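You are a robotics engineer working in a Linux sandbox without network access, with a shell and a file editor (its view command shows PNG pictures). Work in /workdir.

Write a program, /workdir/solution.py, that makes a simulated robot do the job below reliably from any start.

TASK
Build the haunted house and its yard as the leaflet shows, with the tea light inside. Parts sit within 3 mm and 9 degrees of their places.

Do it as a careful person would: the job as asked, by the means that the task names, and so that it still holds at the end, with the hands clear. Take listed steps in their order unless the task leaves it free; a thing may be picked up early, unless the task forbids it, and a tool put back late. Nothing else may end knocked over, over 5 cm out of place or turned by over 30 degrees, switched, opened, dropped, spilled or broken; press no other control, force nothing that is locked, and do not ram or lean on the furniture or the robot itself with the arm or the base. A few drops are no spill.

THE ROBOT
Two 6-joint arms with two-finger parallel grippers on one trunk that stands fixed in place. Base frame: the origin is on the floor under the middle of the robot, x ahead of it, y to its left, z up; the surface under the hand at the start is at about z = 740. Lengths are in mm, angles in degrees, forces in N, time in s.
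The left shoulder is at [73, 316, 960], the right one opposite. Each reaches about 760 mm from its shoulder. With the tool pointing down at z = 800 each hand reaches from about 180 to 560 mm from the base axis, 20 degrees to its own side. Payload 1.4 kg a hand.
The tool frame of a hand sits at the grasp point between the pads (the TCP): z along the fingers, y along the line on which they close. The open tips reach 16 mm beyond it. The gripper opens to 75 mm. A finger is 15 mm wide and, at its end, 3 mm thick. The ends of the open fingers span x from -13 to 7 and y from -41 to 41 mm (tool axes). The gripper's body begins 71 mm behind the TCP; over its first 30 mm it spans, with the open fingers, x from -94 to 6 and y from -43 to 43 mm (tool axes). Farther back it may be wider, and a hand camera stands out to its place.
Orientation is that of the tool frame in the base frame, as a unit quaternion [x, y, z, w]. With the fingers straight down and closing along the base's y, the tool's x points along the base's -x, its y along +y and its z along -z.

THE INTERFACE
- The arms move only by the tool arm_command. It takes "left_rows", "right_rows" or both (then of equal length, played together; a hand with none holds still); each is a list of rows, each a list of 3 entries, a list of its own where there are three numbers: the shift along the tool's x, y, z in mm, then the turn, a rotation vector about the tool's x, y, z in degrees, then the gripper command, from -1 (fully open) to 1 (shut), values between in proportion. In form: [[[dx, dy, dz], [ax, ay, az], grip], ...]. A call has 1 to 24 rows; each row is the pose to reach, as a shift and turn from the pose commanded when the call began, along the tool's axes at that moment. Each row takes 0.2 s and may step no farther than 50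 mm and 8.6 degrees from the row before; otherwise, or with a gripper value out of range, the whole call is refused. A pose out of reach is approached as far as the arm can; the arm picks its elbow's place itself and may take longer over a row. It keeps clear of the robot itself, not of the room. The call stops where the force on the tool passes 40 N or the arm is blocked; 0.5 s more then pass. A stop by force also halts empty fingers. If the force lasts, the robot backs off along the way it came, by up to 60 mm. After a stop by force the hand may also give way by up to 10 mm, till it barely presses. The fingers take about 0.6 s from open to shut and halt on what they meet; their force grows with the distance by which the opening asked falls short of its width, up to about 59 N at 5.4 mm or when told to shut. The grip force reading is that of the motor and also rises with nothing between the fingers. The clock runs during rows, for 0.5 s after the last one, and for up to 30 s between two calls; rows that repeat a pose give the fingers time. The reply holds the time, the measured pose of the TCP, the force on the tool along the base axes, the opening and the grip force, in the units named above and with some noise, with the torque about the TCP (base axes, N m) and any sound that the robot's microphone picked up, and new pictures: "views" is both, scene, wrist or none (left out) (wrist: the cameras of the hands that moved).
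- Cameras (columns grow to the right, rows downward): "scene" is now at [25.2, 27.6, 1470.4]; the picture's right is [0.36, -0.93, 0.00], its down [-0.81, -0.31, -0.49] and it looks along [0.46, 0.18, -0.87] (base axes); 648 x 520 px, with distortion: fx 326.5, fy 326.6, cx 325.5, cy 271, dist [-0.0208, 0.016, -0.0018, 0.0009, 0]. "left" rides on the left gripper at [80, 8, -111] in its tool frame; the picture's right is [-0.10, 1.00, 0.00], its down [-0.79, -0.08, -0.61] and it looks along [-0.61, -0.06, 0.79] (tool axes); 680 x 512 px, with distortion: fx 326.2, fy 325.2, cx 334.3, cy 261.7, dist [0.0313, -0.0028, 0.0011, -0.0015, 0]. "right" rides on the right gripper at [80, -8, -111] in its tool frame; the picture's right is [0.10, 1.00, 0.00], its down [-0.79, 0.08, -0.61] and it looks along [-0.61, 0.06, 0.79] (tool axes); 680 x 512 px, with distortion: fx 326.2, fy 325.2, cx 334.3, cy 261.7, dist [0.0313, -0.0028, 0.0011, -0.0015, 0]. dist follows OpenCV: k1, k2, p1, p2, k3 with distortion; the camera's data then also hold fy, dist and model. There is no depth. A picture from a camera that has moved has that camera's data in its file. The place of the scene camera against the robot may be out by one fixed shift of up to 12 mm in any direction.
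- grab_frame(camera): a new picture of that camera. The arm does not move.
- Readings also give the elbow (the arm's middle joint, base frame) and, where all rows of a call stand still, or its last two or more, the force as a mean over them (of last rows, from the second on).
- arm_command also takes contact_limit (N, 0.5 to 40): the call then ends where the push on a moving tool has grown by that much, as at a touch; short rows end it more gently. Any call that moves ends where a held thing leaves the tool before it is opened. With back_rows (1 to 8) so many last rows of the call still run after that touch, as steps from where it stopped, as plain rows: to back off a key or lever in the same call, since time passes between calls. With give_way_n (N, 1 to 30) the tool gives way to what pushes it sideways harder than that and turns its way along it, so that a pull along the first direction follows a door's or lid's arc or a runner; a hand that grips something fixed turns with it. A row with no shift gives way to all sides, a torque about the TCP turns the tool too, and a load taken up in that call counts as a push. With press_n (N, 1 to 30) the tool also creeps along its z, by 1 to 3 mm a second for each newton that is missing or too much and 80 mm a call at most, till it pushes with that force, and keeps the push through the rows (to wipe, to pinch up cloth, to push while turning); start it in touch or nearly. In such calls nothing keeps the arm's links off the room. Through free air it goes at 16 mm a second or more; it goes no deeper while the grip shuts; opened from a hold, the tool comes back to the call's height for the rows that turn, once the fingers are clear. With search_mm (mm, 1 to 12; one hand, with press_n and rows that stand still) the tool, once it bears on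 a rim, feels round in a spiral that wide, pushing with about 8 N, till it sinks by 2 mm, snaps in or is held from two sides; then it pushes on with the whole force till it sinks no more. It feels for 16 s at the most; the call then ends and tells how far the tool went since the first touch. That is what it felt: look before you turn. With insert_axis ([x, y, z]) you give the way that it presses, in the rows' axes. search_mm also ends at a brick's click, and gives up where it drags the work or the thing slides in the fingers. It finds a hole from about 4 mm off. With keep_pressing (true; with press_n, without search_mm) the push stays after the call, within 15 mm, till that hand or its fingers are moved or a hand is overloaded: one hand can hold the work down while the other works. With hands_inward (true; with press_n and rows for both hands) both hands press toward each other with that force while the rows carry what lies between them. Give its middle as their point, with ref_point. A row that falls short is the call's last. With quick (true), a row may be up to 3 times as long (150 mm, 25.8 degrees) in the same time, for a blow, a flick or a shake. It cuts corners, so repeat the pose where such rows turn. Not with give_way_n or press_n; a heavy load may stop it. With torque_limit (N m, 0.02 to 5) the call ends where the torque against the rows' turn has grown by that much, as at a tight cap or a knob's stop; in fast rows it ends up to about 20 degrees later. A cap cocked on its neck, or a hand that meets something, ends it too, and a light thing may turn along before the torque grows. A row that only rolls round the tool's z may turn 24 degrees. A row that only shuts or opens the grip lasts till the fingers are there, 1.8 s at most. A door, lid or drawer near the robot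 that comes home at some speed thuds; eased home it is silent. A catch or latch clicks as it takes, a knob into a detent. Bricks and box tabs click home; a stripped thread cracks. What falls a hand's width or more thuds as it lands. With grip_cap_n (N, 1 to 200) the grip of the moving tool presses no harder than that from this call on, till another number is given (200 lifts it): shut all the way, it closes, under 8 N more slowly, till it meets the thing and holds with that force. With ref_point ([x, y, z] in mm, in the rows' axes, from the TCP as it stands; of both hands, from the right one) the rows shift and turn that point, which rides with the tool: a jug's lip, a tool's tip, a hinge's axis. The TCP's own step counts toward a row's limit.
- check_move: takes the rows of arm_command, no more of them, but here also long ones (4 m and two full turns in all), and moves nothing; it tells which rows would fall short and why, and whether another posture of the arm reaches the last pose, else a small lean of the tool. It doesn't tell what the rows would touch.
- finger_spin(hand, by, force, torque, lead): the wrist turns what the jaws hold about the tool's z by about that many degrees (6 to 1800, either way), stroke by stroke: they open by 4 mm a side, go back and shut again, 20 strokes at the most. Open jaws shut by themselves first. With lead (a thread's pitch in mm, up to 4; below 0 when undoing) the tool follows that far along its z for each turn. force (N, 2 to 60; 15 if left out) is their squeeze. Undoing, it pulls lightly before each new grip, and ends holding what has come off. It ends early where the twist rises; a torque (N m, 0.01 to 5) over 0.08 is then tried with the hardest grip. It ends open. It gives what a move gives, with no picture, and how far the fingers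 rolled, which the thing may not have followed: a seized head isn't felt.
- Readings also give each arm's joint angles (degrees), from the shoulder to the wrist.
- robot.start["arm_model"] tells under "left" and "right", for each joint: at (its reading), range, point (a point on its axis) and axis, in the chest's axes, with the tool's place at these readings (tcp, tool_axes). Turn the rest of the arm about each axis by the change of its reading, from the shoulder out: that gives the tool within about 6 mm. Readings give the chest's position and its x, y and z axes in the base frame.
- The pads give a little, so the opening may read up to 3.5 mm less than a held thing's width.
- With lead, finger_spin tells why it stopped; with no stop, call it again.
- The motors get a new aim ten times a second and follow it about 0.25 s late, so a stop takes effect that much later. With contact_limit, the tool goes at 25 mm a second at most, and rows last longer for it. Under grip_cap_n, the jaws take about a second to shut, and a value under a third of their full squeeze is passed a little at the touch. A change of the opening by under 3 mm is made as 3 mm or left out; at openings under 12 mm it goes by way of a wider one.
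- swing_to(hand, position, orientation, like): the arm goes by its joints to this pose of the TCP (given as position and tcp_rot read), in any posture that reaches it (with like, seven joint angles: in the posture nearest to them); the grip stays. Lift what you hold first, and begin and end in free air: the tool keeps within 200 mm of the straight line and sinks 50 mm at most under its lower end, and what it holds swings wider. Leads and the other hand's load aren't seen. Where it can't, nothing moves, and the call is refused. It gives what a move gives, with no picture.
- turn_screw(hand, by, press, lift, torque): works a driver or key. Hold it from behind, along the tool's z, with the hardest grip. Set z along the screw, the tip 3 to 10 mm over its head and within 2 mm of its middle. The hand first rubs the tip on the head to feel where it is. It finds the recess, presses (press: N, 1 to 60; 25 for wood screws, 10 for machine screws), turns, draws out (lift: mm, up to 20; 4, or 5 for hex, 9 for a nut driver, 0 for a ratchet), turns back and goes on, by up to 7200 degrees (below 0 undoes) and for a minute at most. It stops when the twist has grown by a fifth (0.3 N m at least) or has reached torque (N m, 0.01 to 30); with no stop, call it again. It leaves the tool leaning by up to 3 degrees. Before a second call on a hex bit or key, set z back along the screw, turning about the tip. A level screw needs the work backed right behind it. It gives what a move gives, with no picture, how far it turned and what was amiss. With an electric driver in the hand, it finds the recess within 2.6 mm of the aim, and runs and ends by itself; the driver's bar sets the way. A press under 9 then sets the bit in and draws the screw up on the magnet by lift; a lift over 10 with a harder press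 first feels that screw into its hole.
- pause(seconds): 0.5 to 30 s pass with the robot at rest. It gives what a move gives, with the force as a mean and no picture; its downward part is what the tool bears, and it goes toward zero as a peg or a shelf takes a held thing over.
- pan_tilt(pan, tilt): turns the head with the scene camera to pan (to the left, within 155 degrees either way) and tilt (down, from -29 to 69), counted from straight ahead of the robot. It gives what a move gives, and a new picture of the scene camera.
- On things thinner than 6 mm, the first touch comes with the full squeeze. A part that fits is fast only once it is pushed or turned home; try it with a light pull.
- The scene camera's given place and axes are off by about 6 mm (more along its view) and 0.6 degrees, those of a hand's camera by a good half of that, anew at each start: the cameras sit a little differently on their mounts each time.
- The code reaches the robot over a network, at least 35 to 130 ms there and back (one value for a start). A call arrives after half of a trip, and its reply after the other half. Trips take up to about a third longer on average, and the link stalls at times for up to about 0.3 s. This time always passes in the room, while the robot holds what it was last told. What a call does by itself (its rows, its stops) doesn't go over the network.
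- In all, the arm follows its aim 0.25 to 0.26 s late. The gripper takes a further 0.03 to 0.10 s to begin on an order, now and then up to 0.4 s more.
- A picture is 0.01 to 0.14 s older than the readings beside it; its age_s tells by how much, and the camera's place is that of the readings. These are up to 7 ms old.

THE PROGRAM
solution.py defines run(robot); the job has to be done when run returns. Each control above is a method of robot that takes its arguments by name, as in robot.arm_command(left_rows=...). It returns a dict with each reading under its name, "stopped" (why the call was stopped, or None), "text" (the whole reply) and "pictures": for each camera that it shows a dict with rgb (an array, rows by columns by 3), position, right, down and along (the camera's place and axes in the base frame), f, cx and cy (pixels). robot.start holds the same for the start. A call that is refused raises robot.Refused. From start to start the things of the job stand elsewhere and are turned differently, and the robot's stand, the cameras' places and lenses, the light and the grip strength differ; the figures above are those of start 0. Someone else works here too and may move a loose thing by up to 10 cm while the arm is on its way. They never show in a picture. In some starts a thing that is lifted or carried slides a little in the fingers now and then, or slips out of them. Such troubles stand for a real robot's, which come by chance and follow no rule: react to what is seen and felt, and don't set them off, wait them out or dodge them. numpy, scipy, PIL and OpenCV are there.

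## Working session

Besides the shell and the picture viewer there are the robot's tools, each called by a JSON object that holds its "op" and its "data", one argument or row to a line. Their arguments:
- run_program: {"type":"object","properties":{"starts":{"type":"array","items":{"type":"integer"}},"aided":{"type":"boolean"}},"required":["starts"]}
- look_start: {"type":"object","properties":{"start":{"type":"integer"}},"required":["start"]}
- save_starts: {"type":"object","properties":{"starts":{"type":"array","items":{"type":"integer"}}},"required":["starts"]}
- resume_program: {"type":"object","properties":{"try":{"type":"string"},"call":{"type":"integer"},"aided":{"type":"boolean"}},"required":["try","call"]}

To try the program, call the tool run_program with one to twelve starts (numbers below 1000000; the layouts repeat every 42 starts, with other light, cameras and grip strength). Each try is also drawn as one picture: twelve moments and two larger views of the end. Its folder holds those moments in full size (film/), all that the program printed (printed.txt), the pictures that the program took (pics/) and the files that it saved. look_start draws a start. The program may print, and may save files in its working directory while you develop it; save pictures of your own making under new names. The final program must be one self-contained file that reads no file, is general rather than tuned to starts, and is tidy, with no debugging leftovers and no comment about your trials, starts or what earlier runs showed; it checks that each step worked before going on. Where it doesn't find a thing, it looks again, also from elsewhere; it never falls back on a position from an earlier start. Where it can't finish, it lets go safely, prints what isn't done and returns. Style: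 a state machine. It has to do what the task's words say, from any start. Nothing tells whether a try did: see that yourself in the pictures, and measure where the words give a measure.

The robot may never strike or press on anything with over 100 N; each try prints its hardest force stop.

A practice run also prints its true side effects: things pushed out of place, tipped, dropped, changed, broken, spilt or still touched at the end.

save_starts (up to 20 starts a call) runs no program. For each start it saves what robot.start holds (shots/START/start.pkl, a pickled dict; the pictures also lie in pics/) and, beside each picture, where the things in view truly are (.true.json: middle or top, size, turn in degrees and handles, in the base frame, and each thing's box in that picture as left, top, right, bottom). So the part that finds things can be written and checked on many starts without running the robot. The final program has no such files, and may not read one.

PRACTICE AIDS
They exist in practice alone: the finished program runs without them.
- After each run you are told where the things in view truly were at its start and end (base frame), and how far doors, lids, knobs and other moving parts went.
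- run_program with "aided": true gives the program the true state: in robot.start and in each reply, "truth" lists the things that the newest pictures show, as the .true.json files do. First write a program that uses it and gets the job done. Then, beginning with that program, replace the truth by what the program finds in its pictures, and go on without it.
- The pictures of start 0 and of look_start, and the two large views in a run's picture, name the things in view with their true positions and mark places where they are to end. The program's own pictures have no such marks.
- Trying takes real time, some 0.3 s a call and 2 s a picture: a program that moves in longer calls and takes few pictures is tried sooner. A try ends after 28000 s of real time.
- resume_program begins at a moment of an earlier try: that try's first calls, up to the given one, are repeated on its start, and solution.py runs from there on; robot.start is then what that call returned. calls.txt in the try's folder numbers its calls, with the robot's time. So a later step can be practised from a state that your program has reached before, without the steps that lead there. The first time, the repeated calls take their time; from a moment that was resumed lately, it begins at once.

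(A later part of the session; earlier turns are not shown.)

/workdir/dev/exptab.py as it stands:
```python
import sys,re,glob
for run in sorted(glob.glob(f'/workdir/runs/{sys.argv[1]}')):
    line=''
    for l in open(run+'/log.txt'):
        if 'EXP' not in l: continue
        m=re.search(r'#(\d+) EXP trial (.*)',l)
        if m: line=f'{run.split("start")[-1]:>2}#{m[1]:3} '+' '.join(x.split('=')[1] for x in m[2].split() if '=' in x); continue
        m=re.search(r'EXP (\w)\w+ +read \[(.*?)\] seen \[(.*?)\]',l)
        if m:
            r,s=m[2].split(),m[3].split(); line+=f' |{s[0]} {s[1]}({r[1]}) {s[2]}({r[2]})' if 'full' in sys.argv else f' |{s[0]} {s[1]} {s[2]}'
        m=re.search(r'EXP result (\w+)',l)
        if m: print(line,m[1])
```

```bash
cd /workdir/dev; cat src/20_models.py | head -130; python3 exptab.py '020_*' full | head -90
```

```text
# --------------------------------------------------------------------------
# The kit: every piece is a few extruded outlines
# --------------------------------------------------------------------------

TABLE_Z, BOARD, THICK, TAB, SLOT = 740.0, 12.0, 4.0, 7.7, 4.6


class Prism:
    """An outline with holes, extruded from `low` to `high` along the z of its frame.

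    Cut edges are burnt dark. `face` tells how the faces look: "dark", "light" (lighter than
    anything seen in their holes), "lit" (lighter than all around), "painted" or "hidden".
    """

    CELL = 0.5

    def __init__(self, outline, low, high, face="painted", holes=(), frame=None, step=2.0, burnt=True):
        self.outline = np.asarray(outline, float)
        self.holes = [np.asarray(h, float)[::-1] for h in holes]
        self.low, self.high, self.face, self.burnt = low, high, face, burnt
        self.frame = np.eye(4) if frame is None else frame
        rims = [self._rim(self.outline, step)] + [self._rim(h, 2.0) for h in self.holes]
        self.points, self.normals, self.lengths = (np.concatenate(x) for x in zip(*rims))
        self.in_hole = np.arange(len(self.points)) >= len(rims[0][0])
        self.box = np.array([np.r_[self.outline.min(0), low], np.r_[self.outline.max(0), high]])
        self.origin = self.box[0, :2] - 30
        size = np.int32((self.box[1, :2] + 30 - self.origin) / self.CELL)
        solid = np.zeros(size[::-1], np.uint8)
        cv2.fillPoly(solid, [np.int32(np.round((self.outline - self.origin) / self.CELL * 16))], 1, shift=4)
        self.field = self.CELL * (cv2.distanceTransform(1 - solid, cv2.DIST_L2, 5)
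                                  - cv2.distanceTransform(solid, cv2.DIST_L2, 5) + solid)

    @staticmethod
    def _rim(corners, step):
        points, normals, lengths = [], [], []
        for a, b in zip(corners, np.roll(corners, -1, 0)):
            length = norm(b - a)
            if length < 1.2:
                continue
            along = (b - a) / length
            count = max(1, round((length - 1.5) / step))
            at = 0.75 + (np.arange(count) + 0.5) * (length - 1.5) / count
            points += list(a + at[:, None] * along)
            normals += [(along[1], -along[0])] * count
            lengths += [length / count] * count
        return np.array(points), np.array(normals), np.array(lengths)

    def distance(self, points):
        """Signed distance of points given in the prism's frame."""
        cells = (points[..., :2] - self.origin) / self.CELL
        kept = np.clip(cells, 0, np.array(self.field.shape[::-1]) - 1.0)
        index = np.int32(kept + 0.5)
        side = self.field[index[..., 1], index[..., 0]] + 0.8 * self.CELL * norm(cells - kept)
        level = np.maximum(self.low - points[..., 2], points[..., 2] - self.high)
        return np.where((side > 0) & (level > 0), np.hypot(side, level), np.maximum(side, level))

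    def hides(self, points, eye, margin):
        """Which of the points lie behind this prism, seen from the eye (all in its frame)."""
        first, last = ray_in_box(points, eye, self.box + [[-margin], [margin]])
        hit = np.flatnonzero(first < last)
        hidden = np.zeros(len(points), bool)
        at = first[hit, None] + (last - first)[hit, None] * np.linspace(0.02, 0.98, 16)
        probes = points[hit, None] + at[..., None] * (eye - points[hit])[:, None]
        hidden[hit] = self.distance(probes).min(1) < margin
        return hidden

    def edges(self, eye):
        """Edges facing the eye: points, tangents, way to the brighter side, whether that is known, length."""
        facing = ((eye[:2] - self.points) * self.normals).sum(1) > 0
        out = np.c_[self.normals, np.zeros(len(facing))]
        along = np.cross((0, 0, 1.0), out)
        found = []
        for level, up in ((self.low, -1.0), (self.high, 1.0)):
            points = np.c_[self.points, np.full(len(facing), level)]
            if (eye[2] - level) * up <= 0:
                keep, bright, known = facing & ~self.in_hole, np.tile((0, 0, up), (len(out), 1)), self.burnt
            elif self.face == "dark":
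                keep, bright, known = ~facing, out, True
            else:
                keep, bright = np.ones_like(facing), -out
                known = (facing & self.burnt) | (self.in_hole & (self.face == "light")) | (self.face == "lit")
            known = np.broadcast_to(known, keep.shape)
            found.append((points[keep], along[keep], bright[keep], known[keep], self.lengths[keep]))
        sides = unit(np.roll(self.outline, -1, 0) - self.outline) @ [[0, -1], [1, 0]]
        before = np.roll(sides, 1, 0)
        sight = eye[:2] - self.outline
        convex = before[:, 0] * sides[:, 1] - before[:, 1] * sides[:, 0] > 0
        grazed = np.flatnonzero(convex & ((sight * sides).sum(1) * (sight * before).sum(1) < 0))
        count = max(3, round((self.high - self.low) / 2))
        for part in (np.arange(count) + 1) / (count + 1):
            n = len(grazed)
            found.append((np.c_[self.outline[grazed], np.full(n, self.low + part * (self.high - self.low))],
                          np.tile((0, 0, 1.0), (n, 1)), np.c_[(sides + before)[grazed], np.zeros(n)],
                          np.full(n, self.burnt), np.full(n, 2.0)))
        return [np.concatenate(x) for x in zip(*found)]


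def ray_in_box(points, eye, box):
    """The stretch of each way from a point (0) to the eye (1) that lies in a box."""
    way = eye - points
    way = np.where(abs(way) < 1e-9, 1e-9, way)
    a, b = (box[0] - points) / way, (box[1] - points) / way
    return np.maximum(np.minimum(a, b).max(-1), 0), np.minimum(np.maximum(a, b).min(-1), 1)


def mirrored(half):
    """A closed outline from its right half, listed from the bottom up."""
    return list(half) + [(-x, z) for x, z in reversed(half) if x > 1e-6]


def arc(x, y, rx, ry, first, last, count):
    return [(x + rx * math.cos(a), y + ry * math.sin(a)) for a in np.radians(np.linspace(first, last, count))]


def circle(x, y, r, count=24):
    return arc(x, y, r, r, 0, 360 - 360 / count, count)


def oblong(x, y, width, depth):
    return [(x + i * width / 2, y + j * depth / 2) for i, j in ((-1, -1), (1, -1), (1, 1), (-1, 1))]


def tab(half):
    return [(half - 1.5, 0), (half, 1.5), (half, TAB)]


def slit(x, mouth, end):
    """A cross-lap slit with a flared mouth, from left to right."""
    flare = mouth + math.copysign(2.3, end - mouth)
    return [(x - 3.6, mouth), (x - 2.3, flare), (x - 2.3, end), (x + 2.3, end), (x + 2.3, flare), (x + 3.6, mouth)]
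 0#33  22 -1.5 1.2 2.0 |-1.2 -1.5(-1.6) 1.9(1.8) |0.1 -0.6(-0.5) -1.0(-0.8) |0.0 -0.6(1.0) -1.1(-1.5) |0.0 -0.2(2.0) -3.8(-3.5) OK
 0#51  16 -0.8 0.6 2.0 |0.7 0.9(-0.0) 3.3(3.3) |-0.5 2.2(2.1) 0.3(0.2) |-0.4 2.1(2.5) 0.3(0.4) |-0.4 2.2(2.4) 0.4(0.5) |-0.3 2.4(1.3) 0.5(0.9) FAIL
 0#74  16 -2.4 1.2 3.0 |-0.6 -2.1(-1.7) 2.8(2.9) |-1.6 -1.5(0.1) 0.2(-0.2) |-1.6 -1.5(0.2) 0.2(-1.0) |0.2 -0.3(2.6) -4.3(-4.1) OK
 0#94  16 -1.5 1.2 3.0 |-2.6 -0.2(-0.7) 1.5(1.7) |-2.2 0.6(0.8) 0.3(-0.5) |-2.2 0.6(1.7) 0.4(-0.6) |-2.1 0.9(2.6) 0.2(-0.1) |-1.6 1.2(1.4) 0.3(0.0) FAIL
 0#117 16 -1.5 1.2 3.0 |-2.1 -1.1(-1.3) 1.3(1.0) |-2.0 -0.4(-0.7) 0.2(-0.0) |-1.8 -0.1(1.3) 0.2(-0.3) |-1.7 -0.3(2.0) 0.3(0.2) |-1.5 0.5(0.2) 0.1(0.2) FAIL
 0#140 16 -2.4 1.2 2.0 |-0.7 -1.4(-1.7) 1.9(2.1) |-1.5 -0.0(-0.3) 0.2(-0.2) |-1.4 0.2(1.3) 0.2(-0.3) |-1.3 0.6(2.8) -0.0(0.6) |-1.2 0.9(0.7) 0.1(0.0) FAIL
 0#163 16 -2.4 1.2 2.0 |-1.2 -0.2(-1.0) 1.7(1.9) |-1.6 1.2(0.8) 0.1(0.0) |-1.6 1.3(2.4) 0.2(-0.2) |-1.5 1.7(3.4) 0.0(0.1) |-1.3 1.7(1.2) 0.3(0.6) FAIL
 0#186 22 -2.4 1.2 2.0 |-0.7 -1.6(-2.0) 2.3(2.3) |0.2 -0.1(-0.6) 0.3(0.3) |0.4 -0.6(0.9) -1.2(-1.9) |0.1 -0.2(2.2) -4.5(-4.7) OK
 0#205 16 -2.4 0.6 3.0 |-0.3 -1.3(-2.1) 3.4(3.0) |-0.4 -0.5(-0.0) -1.0(-1.5) |-0.4 -0.4(0.7) -0.9(-1.8) |0.5 -0.1(1.3) -4.3(-4.1) OK
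 0#225 16 -0.8 0.6 2.0 |0.4 -1.2(-1.1) 2.1(2.2) |-0.7 0.2(0.6) 0.3(-0.0) |-0.6 0.3(1.4) 0.2(-0.3) |-0.6 0.5(1.4) 0.2(-0.2) |-0.1 1.4(1.8) 0.1(0.2) FAIL
 0#247 16 -0.8 0.6 2.0 |-0.2 -0.2(-0.0) 2.2(1.7) |-1.0 0.1(0.5) 0.2(-0.4) |-0.9 0.1(1.1) 0.2(-0.4) |-0.8 0.7(1.6) 0.1(0.0) |-0.5 1.1(1.3) 0.2(0.4) FAIL
12#31  16 -0.8 1.2 3.0 |-0.9 -0.7(-0.3) 3.4(3.8) |-0.2 -1.5(0.7) 2.0(1.9) |-0.2 -1.5(1.0) 1.9(1.4) |-1.1 -0.8(2.1) 2.4(1.8) |-1.1 -0.8(0.6) 2.1(2.5) FAIL
12#52  16 -0.8 0.6 2.0 |-1.2 -0.0(-0.4) 4.1(5.0) |0.4 0.2(0.5) 1.1(1.2) |0.2 0.2(1.6) 0.9(1.1) |0.4 0.5(2.6) -1.9(-2.4) |0.1 0.2(0.9) -5.2(-5.4) OK
12#74  16 -1.5 0.6 2.0 |-1.1 -0.4(-1.1) 3.6(2.6) |-0.9 -0.4(-0.6) 1.3(0.8) |-0.4 -0.8(0.4) 1.0(0.2) |-0.6 0.5(2.4) -2.1(-2.7) |-0.2 0.3(1.3) -5.6(-5.7) OK
12#94  22 -2.4 1.2 2.0 |0.9 -1.7(-1.6) 0.9(1.1) |0.9 -0.4(-0.1) -0.9(-1.5) |0.8 -0.3(2.0) -0.9(-1.7) |0.1 -0.0(2.4) -3.8(-3.8) OK
12#114 16 -2.4 0.6 3.0 |0.7 -2.0(-1.6) 1.9(2.1) |1.4 -0.8(-0.1) -0.5(-1.0) |1.4 -0.8(1.1) -0.5(-1.2) |0.2 -0.0(2.0) -3.8(-4.5) OK
12#134 22 -0.8 0.6 3.0 |1.0 -0.7(0.4) 2.7(2.8) |0.8 -0.4(0.6) -0.8(-1.4) |0.8 -0.3(1.5) -0.8(-1.6) |0.1 -0.0(3.7) -3.7(-4.3) OK
12#181 16 -0.8 1.2 2.0 |-0.3 -1.2(-0.5) 2.7(1.8) |-0.3 0.1(0.7) 0.2(-0.3) |-0.4 0.3(1.7) 0.2(-0.5) |-0.6 1.0(1.6) 0.0(-0.9) |0.4 -1.3(-0.8) -0.2(-0.9) FAIL
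12#202 16 -1.5 0.6 2.0 |0.0 -1.7(-0.9) 2.8(2.6) |0.6 0.1(1.4) 0.1(-0.5) |0.3 0.6(1.5) 0.0(-0.4) |0.1 1.1(1.7) 0.1(-0.4) |-0.4 -1.6(-1.2) -0.1(-0.7) FAIL
12#225 22 -1.5 1.2 3.0 |0.1 -1.6(-1.0) 2.2(1.7) |1.1 0.5(1.6) 0.3(-0.6) |1.3 -0.1(1.7) 0.2(-1.0) |0.8 1.0(2.5) 0.3(-0.9) |-0.6 0.1(-0.3) -0.0(-0.3) FAIL
12#248 16 -0.8 1.2 2.0 |-0.2 -2.0(-1.2) 3.3(3.0) |0.8 0.7(1.9) -0.3(-0.8) |0.7 0.8(2.4) -0.1(-0.9) |0.5 1.9(2.9) 0.0(-1.0) |-0.4 -1.5(-0.8) -0.3(-0.9) FAIL
12#270 22 -2.4 1.2 3.0 |-0.2 -2.3(-1.3) 2.9(2.5) |0.9 0.1(1.9) 0.1(-1.2) |0.9 0.1(2.4) 0.2(-1.4) |0.3 1.4(2.6) 0.3(-0.9) |0.4 0.3(1.5) 0.1(-1.1) FAIL
12#293 16 -2.4 1.2 3.0 |-1.1 -2.8(-1.9) 3.9(3.3) |0.5 0.5(2.0) 0.2(-0.7) |0.5 0.7(2.6) 0.3(-0.9) |0.1 1.7(2.4) 0.3(-0.4) |-0.1 -1.9(-1.1) -0.1(-0.8) FAIL
12#316 16 -0.8 1.2 3.0 |0.3 -2.0(-0.9) 3.3(2.8) |1.0 1.8(3.3) 0.1(-0.9) |1.0 1.7(3.5) 0.2(-0.9) |0.5 3.4(4.1) 0.3(-0.7) |0.4 2.6(3.4) 0.2(-0.8) FAIL
12#339 16 -1.5 0.6 3.0 |0.5 -0.8(-0.0) 2.5(1.3) |1.4 1.2(2.8) -0.0(-1.5) |1.3 1.5(3.1) 0.1(-1.4) |1.1 2.3(4.0) -0.1(-1.9) |1.3 1.1(2.1) 0.0(-1.5) FAIL
12#362 22 -1.5 1.2 2.0 |-0.2 -2.8(-1.2) 4.3(3.4) |0.7 -0.6(0.9) 0.3(-0.7) |0.7 -0.5(1.4) 0.2(-1.0) |0.3 0.9(2.4) 0.3(-1.0) |-0.1 -2.3(-1.2) 0.1(-0.7) FAIL
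12#385 22 -2.4 1.2 3.0 |-0.4 -4.1(-3.2) 3.1(2.6) |-0.5 -1.8(-0.0) -1.1(-2.0) |-0.6 -1.6(0.5) -1.1(-2.4) |-1.9 -0.0(1.5) -5.9(-7.0) OK
12#403 16 -2.4 1.2 2.0 |-1.4 -2.7(-1.9) 4.2(3.7) |0.2 -0.5(1.1) 0.3(-0.6) |0.2 -0.5(1.5) 0.2(-0.7) |-0.1 0.5(2.0) 0.3(-0.8) |-1.1 -5.4(-4.1) 0.0(-1.0) FAIL
13#30  22 -2.4 1.2 3.0 |0.9 -1.8(-2.2) 3.5(3.5) |0.3 -1.4(-1.3) -1.5(-1.5) |0.7 -0.2(1.1) -1.5(-2.1) |0.7 -0.2(1.4) -4.5(-4.9) OK
15#32  22 -2.4 1.2 3.0 |0.4 -2.3(-2.2) 2.8(2.7) |2.4 0.2(0.3) 0.1(-0.2) |2.4 0.2(1.7) 0.1(-0.7) |2.4 0.7(1.2) -0.1(-0.3) |2.4 0.9(0.4) -0.2(0.1) FAIL
15#54  16 -1.5 0.6 2.0 |0.6 -1.4(-1.7) 3.6(3.7) |1.2 0.3(0.4) -0.1(-0.0) |1.2 0.3(0.7) -0.0(-0.3) |1.2 0.5(0.8) -0.3(-0.6) |1.4 1.0(0.7) -0.1(-0.3) FAIL
15#75  16 -1.5 1.2 2.0 |0.6 -2.2(-2.3) 1.7(2.1) |0.4 -0.6(-1.2) -1.1(-0.7) |0.3 -0.2(1.0) -1.7(-1.8) |0.7 -0.2(0.7) -4.7(-4.2) OK
15#93  22 -2.4 0.6 2.0 |-0.5 -2.2(-1.8) 2.7(2.9) |1.0 -0.6(0.2) -1.4(-1.7) |0.6 -0.6(0.7) -1.7(-2.5) |0.7 -0.1(1.4) -5.1(-5.1) OK
15#113 22 -1.5 0.6 3.0 |-0.1 -0.8(-1.1) 2.6(2.8) |0.7 0.8(0.8) -0.1(-0.5) |0.7 0.8(2.0) -0.1(-0.7) |0.7 1.3(1.9) -0.3(-0.7) |0.5 1.0(1.5) -0.2(-0.4) FAIL
15#136 16 -2.4 0.6 3.0 |-0.4 -1.5(-1.7) 2.8(3.0) |-0.6 0.7(0.9) -0.0(-0.5) |-0.6 0.6(1.3) -0.0(-0.7) |-0.6 1.0(1.4) -0.3(-0.6) |-0.6 1.1(2.3) -0.2(-0.5) FAIL
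15#158 16 -1.5 1.2 3.0 |0.2 -0.7(-2.1) 1.9(2.1) |1.8 0.4(0.5) 0.0(-0.2) |1.8 0.5(2.1) -0.1(-0.2) |1.8 0.8(1.5) -0.2(-0.7) |1.9 0.8(1.3) -0.2(-0.2) FAIL
15#180 22 -0.8 1.2 3.0 |-0.1 -1.3(-1.0) 1.7(1.5) |0.2 -0.6(0.2) -1.5(-1.8) |0.2 -0.6(1.6) -1.5(-2.4) |0.7 -0.2(1.2) -5.1(-5.4) OK
15#197 16 -1.5 0.6 2.0 |-0.5 -1.1(-1.2) 2.9(2.9) |1.1 0.4(0.8) 0.1(-0.4) |1.0 0.3(0.9) 0.1(-0.5) |1.1 0.7(2.6) -0.2(-0.5) |1.2 1.0(1.1) -0.2(-0.3) FAIL
15#218 16 -1.5 1.2 3.0 |-0.3 -0.8(-1.1) 2.3(2.3) |1.3 -0.3(0.3) -1.0(-1.3) |0.6 -0.3(1.5) -1.6(-2.3) |0.7 -0.2(2.0) -4.8(-4.9) OK
15#237 22 -0.8 0.6 3.0 |0.9 -0.9(-0.7) 2.8(3.1) |1.0 0.6(1.7) 0.1(-0.5) |1.0 0.5(1.8) 0.1(-0.8) |1.1 0.8(1.7) -0.0(-0.4) |1.0 0.9(0.9) 0.0(-0.3) FAIL
17#32  22 -2.4 0.6 2.0 |-0.3 -2.7(-2.3) 1.7(1.9) |-0.4 -0.9(-0.3) -1.3(-1.5) |-0.0 -0.4(0.2) -1.5(-2.1) |0.2 -0.1(1.2) -4.4(-4.7) OK
17#50  16 -1.5 1.2 2.0 |0.8 -1.2(-1.3) 3.5(3.1) |-1.1 -0.1(0.3) -0.6(-1.0) |-0.3 -0.2(1.0) -1.2(-2.1) |0.4 -0.1(1.8) -4.5(-5.4) OK
17#69  16 -0.8 0.6 2.0 |-0.2 -0.8(-0.5) 2.6(2.6) |-1.6 0.2(0.9) 0.1(-0.8) |-1.6 0.2(0.8) 0.1(-0.9) |-1.4 0.2(1.5) -0.1(-1.0) |-0.9 1.2(1.3) -0.2(-0.8) FAIL
17#92  22 -1.5 1.2 3.0 |0.1 -2.2(-2.3) 4.1(4.0) |-2.0 -0.1(0.1) -0.0(-0.9) |-1.9 -0.1(1.7) -0.1(-1.6) |-1.8 0.1(2.2) -0.3(-1.2) |-1.8 0.1(0.7) -0.2(-0.9) FAIL
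17#115 16 -2.4 0.6 2.0 |-0.3 -2.1(-2.4) 3.0(2.4) |-1.9 -0.8(-1.2) -0.2(-1.2) |-1.9 -0.9(-0.2) -0.1(-1.3) |-1.8 -0.3(1.1) -0.3(-1.4) |-1.7 0.0(0.5) -0.3(-1.3) FAIL
17#136 16 -0.8 0.6 3.0 |0.8 -1.2(-1.6) 2.2(1.5) |-0.2 -0.3(-0.7) -1.6(-2.4) |-0.1 -0.3(0.9) -1.6(-2.9) |0.1 -0.1(1.0) -4.5(-5.3) OK
17#154 16 -0.8 1.2 3.0 |1.0 -1.2(-1.4) 3.5(2.9) |-0.7 1.0(1.0) 0.0(-1.3) |-0.7 1.1(3.2) -0.1(-1.6) |-0.5 1.5(3.5) -0.2(-1.5) |-0.1 1.6(2.5) -0.1(-1.3) FAIL
17#177 22 -2.4 0.6 2.0 |0.2 -3.0(-2.5) 1.6(1.2) |-0.1 -0.4(-0.4) -1.5(-2.5) |-0.1 -0.5(1.0) -1.5(-2.4) |0.4 -0.1(0.8) -4.4(-4.6) OK
17#195 16 -1.5 1.2 3.0 |0.3 -0.5(-0.1) 3.8(3.4) |-1.0 0.6(1.2) 0.0(-1.0) |-0.9 0.6(2.1) -0.0(-1.5) |-0.8 0.8(2.2) -0.1(-1.6) |2.4 -2.3(-0.4) -0.1(-0.7) FAIL
17#218 16 -0.8 1.2 2.0 |0.3 -1.1(-0.4) 3.9(3.0) |-2.1 1.0(2.1) -0.0(-1.0) |-2.1 1.0(2.8) -0.1(-1.4) |-1.9 1.4(2.5) -0.2(-0.8) |-1.4 1.5(2.1) -0.2(-1.1) FAIL
17#238 16 -0.8 1.2 2.0 |-0.5 -0.9(-0.4) 2.6(2.3) |-1.5 0.8(1.0) -0.0(-1.7) |-1.4 0.9(2.6) -0.1(-2.1) |-1.2 1.8(3.8) -0.2(-1.3) |-0.8 0.9(1.7) -0.2(-1.4) FAIL
34#32  16 -0.8 0.6 3.0 |-1.1 -0.5(0.1) 1.6(1.6) |-0.3 -0.2(0.8) -1.0(-1.3) |0.0 -0.3(1.8) -1.4(-2.1) |0.1 -0.3(1.3) -4.8(-4.8) OK
34#52  16 -0.8 0.6 3.0 |0.7 -0.8(-1.0) 2.3(3.2) |-1.4 1.0(1.2) 0.2(-0.2) |-1.4 1.0(1.7) 0.2(-0.5) |-1.3 1.3(3.3) 0.0(-0.2) |-1.0 1.4(1.8) -0.0(0.1) FAIL
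34#74  16 -1.5 0.6 3.0 |0.4 -2.6(-1.7) 2.8(3.0) |-1.0 -2.2(-0.9) -0.4(-0.9) |-1.0 -2.1(0.2) -0.4(-1.0) |-0.8 -0.9(2.0) -0.2(-0.5) |-0.5 -0.7(0.5) -0.1(-0.0) FAIL
34#94  16 -2.4 0.6 3.0 |0.1 -2.4(-1.8) 4.2(4.1) |-2.1 -1.1(0.0) 0.0(-0.8) |-2.0 -1.1(0.3) 0.0(-1.2) |-2.1 -0.8(1.2) -0.0(-0.7) |-1.9 -0.7(0.4) -0.0(-0.7) FAIL
34#117 16 -1.5 1.2 3.0 |-0.3 -1.8(-1.4) 2.7(3.0) |-2.3 -1.4(-0.8) 0.0(-0.5) |-2.2 -1.2(1.0) 0.0(-0.8) |-2.2 -0.8(1.2) -0.1(-0.8) |1.1 -2.4(-0.2) -0.0(0.1) FAIL
34#138 16 -2.4 1.2 3.0 |-0.5 -3.0(-2.7) 3.2(2.7) |-0.5 -0.8(-0.8) -0.8(-1.5) |-0.0 -0.3(1.8) -1.3(-2.4) |0.1 -0.2(1.7) -4.5(-4.8) OK
34#156 16 -2.4 0.6 2.0 |0.7 -1.8(-1.7) 4.7(4.1) |-0.6 -0.9(-0.1) -0.7(-1.6) |-0.6 -0.8(0.3) -0.7(-1.7) |0.1 -0.2(2.1) -4.6(-5.1) OK
34#173 22 -2.4 0.6 3.0 |1.2 -3.0(-2.1) 5.3(4.7) |-0.0 -0.6(-0.0) -1.3(-2.2) |0.1 -0.6(1.6) -1.5(-2.7) |0.4 -0.2(2.2) -4.6(-4.9) OK
34#191 22 -2.4 1.2 2.0 |0.2 -2.4(-2.4) 3.5(3.0) |-2.4 -1.6(-1.7) -0.1(-0.8) |-2.3 -1.3(0.7) -0.1(-1.2) |-2.2 -0.8(2.2) 0.0(-1.0) |-1.9 -0.1(0.9) -0.1(-0.8) FAIL
34#211 22 -1.5 1.2 3.0 |-0.7 -2.0(-2.1) 3.4(3.1) |0.0 -0.6(-0.1) -1.3(-2.1) |0.1 -0.5(1.7) -1.4(-2.6) |0.2 -0.2(2.9) -4.7(-5.2) OK
34#228 22 -0.8 1.2 2.0 |1.1 -1.6(-1.1) 3.2(2.7) |-0.5 -0.4(0.3) -0.8(-1.4) |-0.1 -0.4(1.4) -1.1(-2.1) |-0.0 -0.2(3.1) -4.9(-5.4) OK
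39#30  22 -1.5 0.6 3.0 |0.3 -1.9(-2.4) 2.0(2.1) |-1.5 0.6(0.8) -0.1(-1.4) |-1.4 0.6(2.1) -0.1(-1.6) |-1.3 0.7(1.5) -0.3(-1.8) |-0.1 2.0(2.6) -0.4(-1.4) FAIL
39#52  22 -0.8 0.6 2.0 |-0.1 -0.5(-0.5) 3.2(2.3) |-1.2 1.8(2.0) -0.2(-1.9) |-1.1 1.8(2.4) -0.2(-1.9) |-0.8 2.0(3.3) -0.4(-1.9) |-0.2 3.0(3.3) -0.6(-2.1) FAIL
39#73  22 -1.5 0.6 3.0 |-0.1 -1.4(-1.6) 2.9(2.6) |-0.2 -0.4(-0.7) -1.5(-2.3) |0.1 -0.3(0.7) -1.7(-3.2) |0.2 -0.1(1.4) -4.9(-6.0) OK
39#90  22 -0.8 1.2 2.0 |0.7 -0.1(-1.1) 2.9(2.9) |-1.2 1.6(1.1) -0.1(-1.4) |-1.1 1.8(2.9) -0.1(-1.8) |-0.9 2.0(3.9) -0.3(-1.4) |-0.2 1.5(2.1) -0.4(-1.6) FAIL
39#112 16 -2.4 0.6 3.0 |0.7 -1.9(-1.9) 4.4(3.8) |-3.0 0.7(1.3) -0.0(-1.5) |-2.9 0.7(1.4) -0.1(-1.9) |-2.6 0.8(2.7) -0.2(-1.7) |0.4 1.9(2.8) -0.5(-1.6) FAIL
39#133 16 -2.4 0.6 3.0 |-0.6 -2.7(-2.7) 0.4(0.7) |-1.6 -1.8(-0.8) -0.3(-1.6) |-1.6 -1.8(-0.8) -0.3(-1.7) |-1.5 -1.7(-1.4) -0.5(-2.0) |-0.1 -0.0(1.5) -7.5(-8.2) OK
39#154 16 -0.8 1.2 2.0 |-0.3 -1.0(-1.0) 2.2(2.9) |-1.8 1.2(0.9) -0.1(-1.1) |-1.6 1.4(2.6) -0.2(-1.2) |-1.6 1.4(3.1) -0.2(-1.5) |-0.8 2.0(1.4) -0.4(-1.2) FAIL
39#175 16 -0.8 1.2 2.0 |1.2 0.2(0.3) 3.8(3.0) |-1.4 2.6(2.6) -0.1(-2.0) |-1.3 2.7(3.2) -0.2(-2.0) |-0.4 4.6(3.4) -0.8(-2.0) |-0.1 4.6(4.4) -0.4(-1.6) FAIL
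39#198 16 -1.5 0.6 3.0 |-0.3 -2.0(-1.9) 2.8(1.8) |-1.9 -0.8(-1.2) -0.3(-1.7) |-1.7 -0.6(0.8) -0.4(-2.2) |-1.7 -0.6(1.3) -0.5(-2.0) |-0.0 -0.1(1.8) -7.6(-8.8) OK
39#218 16 -2.4 0.6 2.0 |-0.2 -2.2(-2.7) 2.6(1.9) |-0.6 -0.6(-1.0) -1.1(-2.4) |-0.5 -0.4(-0.2) -1.2(-2.6) |-0.0 -0.1(1.2) -5.3(-6.6) OK
39#238 16 -2.4 1.2 2.0 |0.3 -2.4(-3.0) 2.8(2.2) |-1.7 -1.7(-1.6) -0.3(-1.2) |-1.6 -1.5(-0.0) -0.4(-1.8) |0.2 -0.0(2.4) -4.4(-5.5) OK
 6#31  16 -1.5 1.2 2.0 |1.2 -2.5(-2.4) 1.5(2.1) |-0.3 -0.6(0.0) -1.0(-1.1) |-0.4 -0.2(1.4) -1.1(-1.6) |-0.1 -0.0(1.5) -4.7(-5.0) OK
 6#49  22 -1.5 1.2 2.0 |-0.0 -1.5(-0.4) 3.1(2.9) |-1.5 0.4(1.4) -0.1(-0.8) |-1.4 0.5(2.5) -0.1(-1.3) |-1.4 0.8(3.1) -0.4(-0.9) |-1.1 1.3(2.2) -0.4(-1.3) FAIL
 6#72  16 -2.4 0.6 3.0 |-1.6 -1.1(-1.2) 1.7(1.3) |-1.3 0.4(1.2) 0.0(-1.1) |-1.3 0.5(2.0) 0.0(-1.3) |-1.2 0.9(2.4) -0.1(-1.5) |-0.8 1.6(2.6) -0.3(-1.1) FAIL
 6#95  16 -2.4 1.2 2.0 |-0.5 -1.3(-1.6) 1.9(2.0) |-1.4 0.6(0.7) -0.0(-1.3) |-1.4 0.7(2.3) -0.1(-1.3) |-1.2 1.4(2.2) -0.2(-1.3) |-0.4 1.5(1.5) -0.3(-0.4) FAIL
 6#118 22 -2.4 0.6 2.0 |0.2 -1.9(-2.1) 3.0(2.4) |-0.3 -0.6(-0.3) -1.5(-2.3) |-0.3 -0.6(1.0) -1.5(-2.7) |0.2 0.1(1.8) -4.3(-4.8) OK
 6#136 16 -0.8 1.2 3.0 |0.0 -1.2(-1.1) 2.1(2.3) |-0.9 0.8(1.4) -0.0(-0.8) |-0.9 1.0(2.6) -0.1(-1.1) |-0.8 1.3(3.3) -0.3(-1.2) |-0.3 1.7(2.0) -0.2(-0.8) FAIL
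 6#158 22 -0.8 1.2 3.0 |0.6 -0.8(-0.7) 2.8(2.2) |-0.3 0.5(1.6) 0.1(-1.3) |-0.3 0.6(2.8) -0.0(-1.5) |-0.3 1.0(3.1) -0.2(-1.1) |0.0 0.7(1.1) -0.2(-1.1) FAIL
 6#180 16 -2.4 1.2 3.0 |-0.4 -1.3(-0.7) 2.6(2.2) |-2.4 -0.0(1.1) -0.2(-1.2) |-2.4 -0.0(2.2) -0.1(-1.6) |-2.3 0.0(2.2) -0.2(-1.6) |-2.1 0.1(1.8) -0.3(-1.2) FAIL
 6#203 16 -0.8 0.6 2.0 |0.7 -1.3(-0.8) 2.0(2.2) |-0.5 0.5(1.3) -0.1(-0.9) |-0.5 0.5(2.1) -0.0(-1.2) |-0.4 0.7(2.6) -0.3(-1.2) |-0.0 1.6(2.4) -0.2(-1.1) FAIL
 6#225 16 -2.4 1.2 2.0 |0.8 -1.9(-2.1) 2.1(2.0) |-0.3 -0.3(0.1) -1.1(-1.8) |-0.2 -0.3(1.4) -1.7(-2.9) |0.1 -0.1(2.1) -4.9(-5.7) OK
 6#244 16 -1.5 1.2 2.0 |-0.4 -0.6(-0.8) 2.5(3.0) |-1.2 0.2(0.6) 0.0(-0.6) |-1.1 0.3(1.6) -0.0(-0.9) |-0.9 1.0(3.5) -0.2(-1.2) |-0.7 1.3(2.7) -0.3(-1.0) FAIL
```

```bash
cd /workdir/dev; sed -n 130,175p src/20_models.py; ./lg '020_start12' 20 60 -m -l | cut -c1-190 | head -70
```

```text
    return [(x - 3.6, mouth), (x - 2.3, flare), (x - 2.3, end), (x + 2.3, end), (x + 2.3, flare), (x + 3.6, mouth)]


def plate(outline, face="painted", holes=()):
    """An upright plate: x along it, y across it, z up from its foot."""
    return [Prism(outline, -THICK / 2, THICK / 2, face, holes, turn(0, 90))]


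def gable(half_tab, holes):
    return plate(mirrored(tab(half_tab) + slit(42, TAB, 42.7) + [
        (54, TAB), (54, 77.7), (35.8, 93.9), (39.2, 97.7), (39, 99.8), (29.7, 108.1), (27.6, 108.2),
        (24.2, 104.2), (3.4, 122.7), (2.3, 120.7), (2.3, 110.7)]), holes=holes)


SHAPES = {
    "wall": plate(mirrored(tab(19) + [(54, TAB), (54, 77.7)] + slit(42, 77.7, 42.4)[::-1])),
    "door gable": gable(23, [[(-10.7, 13.5), (10.7, 13.5)] + arc(0, 44.5, 10.7, 10.7, 0, 180, 7)]),
    "window gable": gable(15, [circle(0, 85.7, 9.2, 14)]),
    "ridge": plate([(-63.5, 0)] + slit(-52, 0, 10.8) + slit(32, 0, 10.8) + [(63.5, 0), (63.5, 39)]
                   + slit(52, 39, 27.2)[::-1]
                   + [p for x in (30.8, 16.5, 2.2, -12.1) for p in ((x + 4.3, 39), (x, 44.5), (x - 4.3, 39))]
                   + [(-26, 39), (-26, 56.6), (-23, 56.6), (-23, 63), (-47, 63), (-47, 56.6), (-44, 56.6),
                      (-44, 39), (-63.5, 39)]),
    "bat": plate(mirrored(slit(0, 0, 11.8)[3:] + [
        (8.3, 0), (11, 11.4), (19.4, 9.2), (23.4, 16), (31.8, 15), (36.8, 24.4), (28.2, 36.6), (16.4, 37.8),
        (9.2, 31.4), (7.2, 42), (3, 35.8)]), "dark"),
    "forked tree": plate(mirrored(tab(10) + [
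        (15.5, TAB), (9.4, 20.5), (9.4, 57.5), (24, 77), (32, 83), (34.3, 86.5), (32, 89.5), (25, 87), (25, 109),
        (21, 111), (17.5, 109), (17, 80), (6.5, 65.5), (3.8, 65), (2.3, 62), (2.3, 37.5)]), "dark"),
    "tall tree": plate(mirrored(slit(0, 0, 30.5)[3:] + [
        (16.5, 0), (9.5, 16), (9.5, 68), (20, 79.5), (30, 81), (32, 84.5), (29.5, 87.5), (19, 85.5), (8.6, 76),
        (6.4, 91), (19.3, 106.5), (18, 110.5), (14.7, 110.3), (5.6, 100), (3.6, 122)]), "dark"),
    "fence": plate(mirrored(tab(27.2) + [(36.5, TAB)] + [
        p for x in (32, 19.2, 6.4) for p in ((x + 4.5, 39), (x + 4.5, 40.7), (x, 46.7), (x - 4.5, 40.7), (x - 4.5, 39))])),
    "ghost": plate(mirrored(tab(12) + [(18.5, TAB), (16.2, 35), (25, 42), (26, 45.5), (23, 48.5), (14.7, 45.3)]
                            + arc(0, 51.5, 14.5, 14.5, 0, 90, 6))),
    "pumpkin": plate(mirrored(tab(15.7) + arc(7, 25, 18, 19, -55, 90, 9) + [(3.3, 43.6), (3.3, 52)])),
    "gravestone": plate(mirrored(tab(7.5) + [(13.5, TAB)] + arc(0, 34.2, 13.5, 13.5, 0, 90, 6))),
}

HOUSE = (-35.0, 42.0)
BASE_SLOTS = [(-35, 84, 30.6, SLOT), (-35, 0, 46.6, SLOT), (-77, 42, SLOT, 38.6), (7, 42, SLOT, 38.6),
              (74, 55, 20.6, SLOT), (48, -18, 15.6, SLOT), (92, -18, 15.6, SLOT), (22, -58, 32, SLOT),
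              (70, -96, 55, SLOT), (-70, -96, 55, SLOT), (-85, -52, 24.6, SLOT)]
SHAPES["base"] = [Prism(oblong(0, 0, 228, 220), -BOARD, 0, "light",
                        [oblong(*s) for s in BASE_SLOTS] + [circle(*HOUSE, 20.3)], step=6)]
39#20 ARRANGE left fence cpu 10
39#20 PLAN left fence cpu 11
39#20 hop left fence right grasp 17 cost 0.1 to place
39#20 PICK left fence cpu 11
42#21 r travel<gox8 lag [-6.1 -0.3 -9.5] w 21.0
44#23 r slide<take_holdx5 lag [-2.2 1.6 -5.4] w 21.0
45#25 r jaws<take_holdx2 lag [-2.2 1.0 -4.4] w 3.2
47#26 r slide<draw_outx6 lag [2.4 0.8 5.2] w 3.2
47#26 CARRY left fence cpu 11
50#27 r travel<gox14 lag [-0.9 -1.1 -6.2] w 3.2
50#27 FIT left fence cpu 11
55#29 l travel<post_watcherx11 lag [-2.5 -2.1 -0.3] w 75.0
55#31 EXP trial left fence right lean=16 land=-0.8 pull=1.2 press=3.0
57#32 r slide<hoverx2 lag [1.5 1.0 1.5] w 3.2 state [-0.7 -1.6 12.5 16.1 -0.0 0.3] edge [-0.7 1.5 4.2]
58#33 r slide<settlex1 lag [1.3 -0.1 -3.2] w 3.2 state [-0.6 0.2 12.0 16.2 0.0 0.0] edge [-0.6 -0.3 3.8]
58#35 EXP hover read [-0.6 -0.3 3.8 -16.2 0.0 0.0] seen [-0.9 -0.7 3.4 -15.8 0.1 0.0] wob [-0.5 0.8 0.3 -1.0 2.1 -0.4] lagq [-2.6 4.7 -1.9 -2.1 -3.5 0.6] piece [-0.3 -0.5 0.3 -
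60#36 r follow<insertx5 lag [-4.3 -7.3 -14.7] w 3.2 state [-0.7 -0.8 10.1 15.8 0.1 0.0] edge [-0.7 0.7 1.9]
60#38 EXP press read [-0.7 0.7 1.9 -15.8 0.1 0.0] seen [-0.2 -1.5 2.0 -16.5 -0.2 -0.3] wob [-1.2 0.6 0.3 -1.4 3.2 -2.4] lagq [-1.1 12.8 8.3 -1.1 -6.5 0.7] piece [0.2 0.3 0.4 0.
62#39 r follow<insertx5 lag [-10.7 -7.4 -17.1] w 3.2 state [-0.2 -1.0 9.6 15.9 0.0 0.1] edge [-0.2 1.0 1.4]
62#41 EXP pull  read [-0.2 1.0 1.4 -15.9 0.0 0.1] seen [-0.2 -1.5 1.9 -16.8 -0.1 -0.4] wob [-0.6 0.4 0.3 -2.2 5.1 -1.7] lagq [1.2 14.1 9.2 3.5 -18.7 5.7] piece [0.1 0.4 0.3 0.4
64#42 r follow<insertx6 lag [-7.4 -5.6 -17.2] w 3.2 state [-0.6 -2.1 9.6 3.9 -0.3 0.3] edge [-0.6 2.1 1.8]
64#44 EXP right read [-0.6 2.1 1.8 -3.9 -0.3 0.3] seen [-1.1 -0.8 2.4 -4.9 0.3 0.0] wob [-0.4 -0.3 0.4 -1.6 5.8 -1.8] lagq [-1.4 17.2 6.6 -1.3 -16.8 1.1] piece [-0.7 0.3 0.3 0.
68#45 r follow<wigglex13 lag [-2.7 -6.1 -16.3] w 3.2 state [-0.4 -0.6 10.2 2.4 0.0 0.6] edge [-0.4 0.6 2.5]
68#47 EXP wiggl read [-0.4 0.6 2.5 -2.4 0.0 0.6] seen [-1.1 -0.8 2.1 -3.0 1.0 0.3] wob [-0.0 -0.1 0.6 -0.7 4.0 -0.5] lagq [-2.0 16.9 5.3 -3.1 -4.6 -4.4] piece [-0.6 0.2 -0.3 0.
68#47 EXP result FAIL
70#48 r relax<back_outx2 lag [0.4 -0.5 -0.4] w 3.2 state [-0.4 -0.3 10.6 2.4 -0.1 0.5] edge [-0.3 0.3 2.8]
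71#49 r slide<draw_outx3 lag [1.0 1.4 6.3] w 3.2 state [-0.1 -0.5 17.9 2.2 -0.3 0.6] edge [-0.0 0.5 10.1]
73#50 r slide<back_outx5 lag [0.2 0.1 3.3] w 3.2 state [-0.2 1.9 20.5 15.8 -0.1 -0.1] edge [-0.2 -2.0 12.2]
73#52 EXP trial left fence right lean=16 land=-0.8 pull=0.6 press=2.0
75#53 r slide<hoverx2 lag [0.5 0.2 -1.3] w 3.2 state [0.7 -0.9 10.1 15.8 0.0 -0.1] edge [0.7 0.8 1.8]
76#54 r slide<settlex1 lag [0.8 -0.9 -1.3] w 3.2 state [0.1 -0.2 10.1 15.9 -0.1 0.2] edge [0.1 0.2 1.9]
76#55 r slide<settlex1 lag [1.7 0.5 2.4] w 3.2 state [-0.6 0.4 13.2 16.0 -0.0 -0.0] edge [-0.6 -0.4 5.0]
76#57 EXP hover read [-0.6 -0.4 5.0 -16.0 -0.0 -0.0] seen [-1.2 -0.0 4.1 -15.7 0.6 0.3] wob [0.4 1.0 1.1 -2.6 1.7 -0.6] lagq [-1.6 -3.8 1.7 -2.8 0.2 2.0] piece [-1.0 -0.5 0.3 -
79#58 r follow<insertx5 lag [-2.4 -3.4 -10.1] w 3.2 state [0.7 -0.6 9.4 15.7 -0.2 -0.0] edge [0.7 0.5 1.2]
79#60 EXP press read [0.7 0.5 1.2 -15.7 -0.2 -0.0] seen [0.4 0.2 1.1 -16.3 0.1 0.0] wob [0.8 0.0 0.7 -2.5 2.0 -1.0] lagq [-0.3 8.3 7.1 -5.9 -3.9 0.1] piece [-0.2 0.2 -0.1 0.3 0
```

```bash
cd /workdir/dev; ./lg '020_start12' 134 182 -m -l -f | grep -v EXP | cut -c1-170 | head -90
```

```text
144#134 r base: ok sh 0.73 am 273 su 1 d [-0.4 0.3 0.0 0.0 0.0 0.1]
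144#134 r left fence: ok sh 0.55 am 58 su 0 d [0.2 -0.0 0.1 0.0 -0.2 0.0]
147#135 r slide<hoverx3 lag [0.4 1.5 2.8] w 3.2 state [0.1 -0.1 11.2 21.8 0.1 -0.2] edge [0.1 -0.0 2.7]
148#136 r slide<settlex1 lag [1.1 1.9 1.6] w 3.2 state [1.6 0.1 8.9 21.8 -0.1 0.1] edge [1.6 -0.3 0.5]
149#137 r slide<settlex1 lag [1.2 1.5 1.7] w 3.2 state [1.4 -0.8 10.2 21.9 -0.2 0.0] edge [1.4 0.6 1.8]
150#138 r slide<settlex1 lag [1.1 -0.2 -2.0] w 3.2 state [0.6 -0.6 11.2 21.8 -0.3 0.4] edge [0.6 0.4 2.8]
150#139 l base: ok sh 0.90 am 279 su 0 d [-0.2 0.2 0.0 -0.0 -0.0 0.0]
150#139 l left fence: ok sh 0.96 am 63 su 0 d [-0.5 0.7 -0.0 -0.1 0.2 0.1]
150#140 r base: ok sh 0.78 am 285 su 1 d [-0.9 -0.1 0.5 0.1 0.1 0.0]
150#140 r left fence: ok sh 0.58 am 61 su 1 d [0.2 0.2 -0.1 0.4 -0.3 -0.2]
152#141 r follow<insertx5 lag [-4.7 -5.3 -11.8] w 3.2 state [0.7 -0.8 7.0 21.7 -0.3 0.2] edge [0.7 0.6 -1.4]
152#142 l base: ok sh 0.89 am 248 su 0 d [-0.2 0.2 0.0 -0.0 0.0 0.1]
152#142 l left fence: ok sh 0.97 am 49 su 0 d [0.0 1.2 0.1 0.2 -0.0 0.2]
152#143 r base: ok sh 0.74 am 272 su 0 d [0.2 0.1 0.3 0.1 -0.0 -0.1]
152#143 r left fence: ok sh 0.67 am 71 su 1 d [0.1 0.2 -0.0 0.4 -0.1 -0.2]
155#144 r follow<insertx5 lag [-7.7 -5.5 -13.6] w 3.2 state [0.5 -1.6 6.9 21.8 -0.2 0.4] edge [0.5 1.5 -1.6]
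155#145 l base: ok sh 0.87 am 240 su 0 d [-0.2 0.2 -0.0 -0.0 0.0 0.1]
155#145 l left fence: ok sh 0.97 am 48 su 1 d [-0.1 1.9 0.2 0.4 -0.0 0.0]
155#146 r base: ok sh 0.79 am 286 su 1 d [-0.2 -0.1 0.6 0.1 0.0 -0.0]
155#146 r left fence: ok sh 0.68 am 71 su 0 d [0.0 0.1 -0.1 0.2 -0.0 -0.1]
157#147 r follow<insertx6 lag [-3.6 -4.9 -10.7] w 3.2 state [-0.7 -3.7 3.5 3.6 -0.1 0.5] edge [-0.7 3.7 -4.3]
157#148 l base: ok sh 0.90 am 253 su 2 d [-0.2 -0.9 -0.0 -0.0 0.0 0.0]
157#148 l left fence: ok sh 0.98 am 56 su 1 d [-0.4 2.1 1.0 0.3 0.2 -0.2]
157#149 r base: ok sh 0.76 am 216 su 1 d [-1.6 -0.2 0.3 -0.1 0.2 0.3]
157#149 r left fence: ok sh 0.75 am 64 su 0 d [0.2 0.1 -0.0 0.2 -0.1 -0.0]
159#150 r relax<back_outx2 lag [-0.7 0.0 -0.7] w 3.2 state [-0.9 -2.8 4.4 3.9 0.1 0.4] edge [-0.9 2.8 -3.5]
160#151 r slide<draw_outx4 lag [0.1 2.0 15.3] w 3.2 state [0.2 -2.1 8.7 3.4 -0.1 0.4] edge [0.2 2.1 0.9]
162#152 r slide<back_outx7 lag [12.2 1.8 14.5] w 3.2 state [2.8 -11.1 8.3 18.0 -0.4 -0.1] edge [2.8 11.0 -0.1]
162#153 l base: NO sh 0.25 am 73 su 26 d [3.8 -10.7 0.0 -0.0 0.0 -0.2]
162#153 l left fence: ok sh 0.90 am 60 su 4 d [2.8 -0.7 -0.1 -0.1 -1.6 0.1]
162#154 r base: NO sh 0.10 am 38 su 10 d [2.6 -6.6 -0.1 -0.0 -0.0 0.8]
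162#154 r left fence: ok sh 0.64 am 72 su 5 d [-0.7 -0.0 1.1 -0.1 -0.8 0.0]
162#155 r base: NO sh 0.11 am 40 su 10 d [0.0 -6.7 -0.0 -0.0 0.0 1.1]
162#155 r left fence: ok sh 0.65 am 70 su 1 d [0.2 -0.0 -0.0 -0.0 -0.3 0.0]
162#156 r base: NO sh 0.12 am 43 su 10 d [0.1 -6.3 0.0 -0.0 0.0 1.5]
162#156 r left fence: ok sh 0.68 am 73 su 1 d [0.2 -0.0 -0.0 -0.0 -0.3 0.0]
162#156 PRINT fit: the base is not where it was
162#156 RECOVER left fence cpu 43
162#156 SURVEY left fence cpu 43
171#157 l travel<parkx15 lag [-0.1 1.6 1.5] w 75.0
176#158 r travel<parkx22 lag [0.4 2.1 0.6] w 3.2
176#159 s left rack: ok sh 0.82 am 451 su 0 d [0.0 -0.0 0.3 0.0 0.0 0.0]
176#159 s right rack: ok sh 0.59 am 138 su 0 d [-0.0 0.1 -0.1 0.0 0.0 0.0]
178#160 s left rack: ok sh 0.82 am 453 su 0 d [-0.1 -0.1 0.2 0.0 0.0 0.0]
178#160 s right rack: ok sh 0.58 am 134 su 0 d [-0.0 -0.0 -0.2 0.0 0.0 -0.0]
182#161 s left rack: ok sh 0.85 am 590 su 12 d [2.3 1.6 -0.9 0.0 -0.0 -0.0]
182#161 s right rack: NO sh 0.47 am 104 su 0 d [0.2 -0.0 0.1 0.0 0.0 0.0]
182#161 s base: ok sh 0.51 am 56 su 15 d [-2.4 -29.2 -0.2 -0.0 -0.0 6.3]
182#161 CARRY left fence cpu 48
190#162 r travel<gox24 lag [-1.1 1.5 -2.9] w 3.2
190#162 FIT left fence cpu 49
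198#164 l travel<post_watcherx27 lag [1.0 -3.2 -0.3] w 75.0
198#165 l right rack: NO sh 0.48 am 202 su 4 d [-2.3 0.8 -0.6 -0.0 0.3 0.8]
198#165 l left fence: ok sh 0.93 am 64 su 8 d [-6.2 -0.1 -1.5 0.1 3.0 -0.1]
198#166 r right rack: NO sh 0.23 am 79 su 4 d [0.5 -1.6 0.5 0.0 0.0 -0.1]
198#166 r left fence: NO sh 0.45 am 47 su 1 d [-0.1 0.0 0.6 0.0 -0.2 -0.0]
202#167 l travel<post_watcherx8 lag [0.1 -1.1 2.5] w 75.0
202#168 l right rack: NO sh 0.45 am 246 su 2 d [0.2 1.5 1.9 0.2 -0.2 0.5]
202#168 l left fence: ok sh 0.96 am 91 su 2 d [-0.3 1.8 -0.1 0.2 0.2 0.3]
202#169 r right rack: NO sh 0.24 am 84 su 3 d [0.3 -0.9 0.5 0.1 -0.0 0.1]
202#169 r left fence: NO sh 0.45 am 47 su 2 d [-0.5 0.0 0.8 0.0 -0.2 -0.0]
207#170 l travel<post_watcherx8 lag [-0.2 0.4 -1.7] w 75.0
207#171 l right rack: NO sh 0.41 am 181 su 1 d [0.3 0.7 0.4 0.1 -0.0 0.5]
207#171 l left fence: ok sh 0.85 am 83 su 1 d [-0.7 -0.3 -0.6 -0.1 0.1 0.0]
207#172 r right rack: NO sh 0.23 am 81 su 5 d [0.8 -0.9 0.8 0.1 -0.0 0.1]
207#172 r left fence: ok sh 0.59 am 67 su 14 d [-2.6 0.0 0.4 -0.0 -23.4 -0.0]
207#172 PRINT fit: the right rack is not where it was
207#172 RECOVER left fence cpu 57
207#172 SURVEY left fence cpu 57
217#174 l travel<parkx33 lag [-1.4 -0.6 2.1] w 75.0
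222#175 r travel<parkx21 lag [-2.0 1.2 1.7] w 3.2
222#176 s base: NO sh 0.36 am 56 su 0 d [0.0 0.3 -0.1 -0.0 -0.0 0.2]
222#176 s left rack: ok sh 0.84 am 571 su 2 d [0.6 0.1 0.1 0.0 0.0 0.0]
222#176 s right rack: ok sh 0.70 am 159 su 2 d [-8.4 -6.5 0.1 0.0 -0.0 0.1]
222#176 CARRY left fence cpu 58
228#177 r travel<gox24 lag [-1.9 -0.0 -5.8] w 3.2
228#177 FIT left fence cpu 58
238#179 l travel<post_watcherx25 lag [-0.8 -0.4 -5.3] w 75.0
238#180 l right rack: ok sh 0.59 am 265 su 2 d [-1.9 -1.1 0.1 0.0 0.1 0.3]
238#180 l left fence: ok sh 0.72 am 77 su 14 d [2.8 0.0 -3.0 0.0 23.1 0.0]
238#181 r right rack: NO sh 0.42 am 185 su 6 d [0.6 0.2 -0.0 -0.1 0.3 0.1]
238#181 r left fence: ok sh 0.82 am 85 su 1 d [-0.0 -0.0 -0.4 0.0 0.4 -0.0]
242#182 r slide<hoverx9 lag [-0.2 0.7 -2.3] w 3.2 state [0.4 -0.3 11.2 15.9 0.0 0.1] edge [0.4 0.2 2.6]
```

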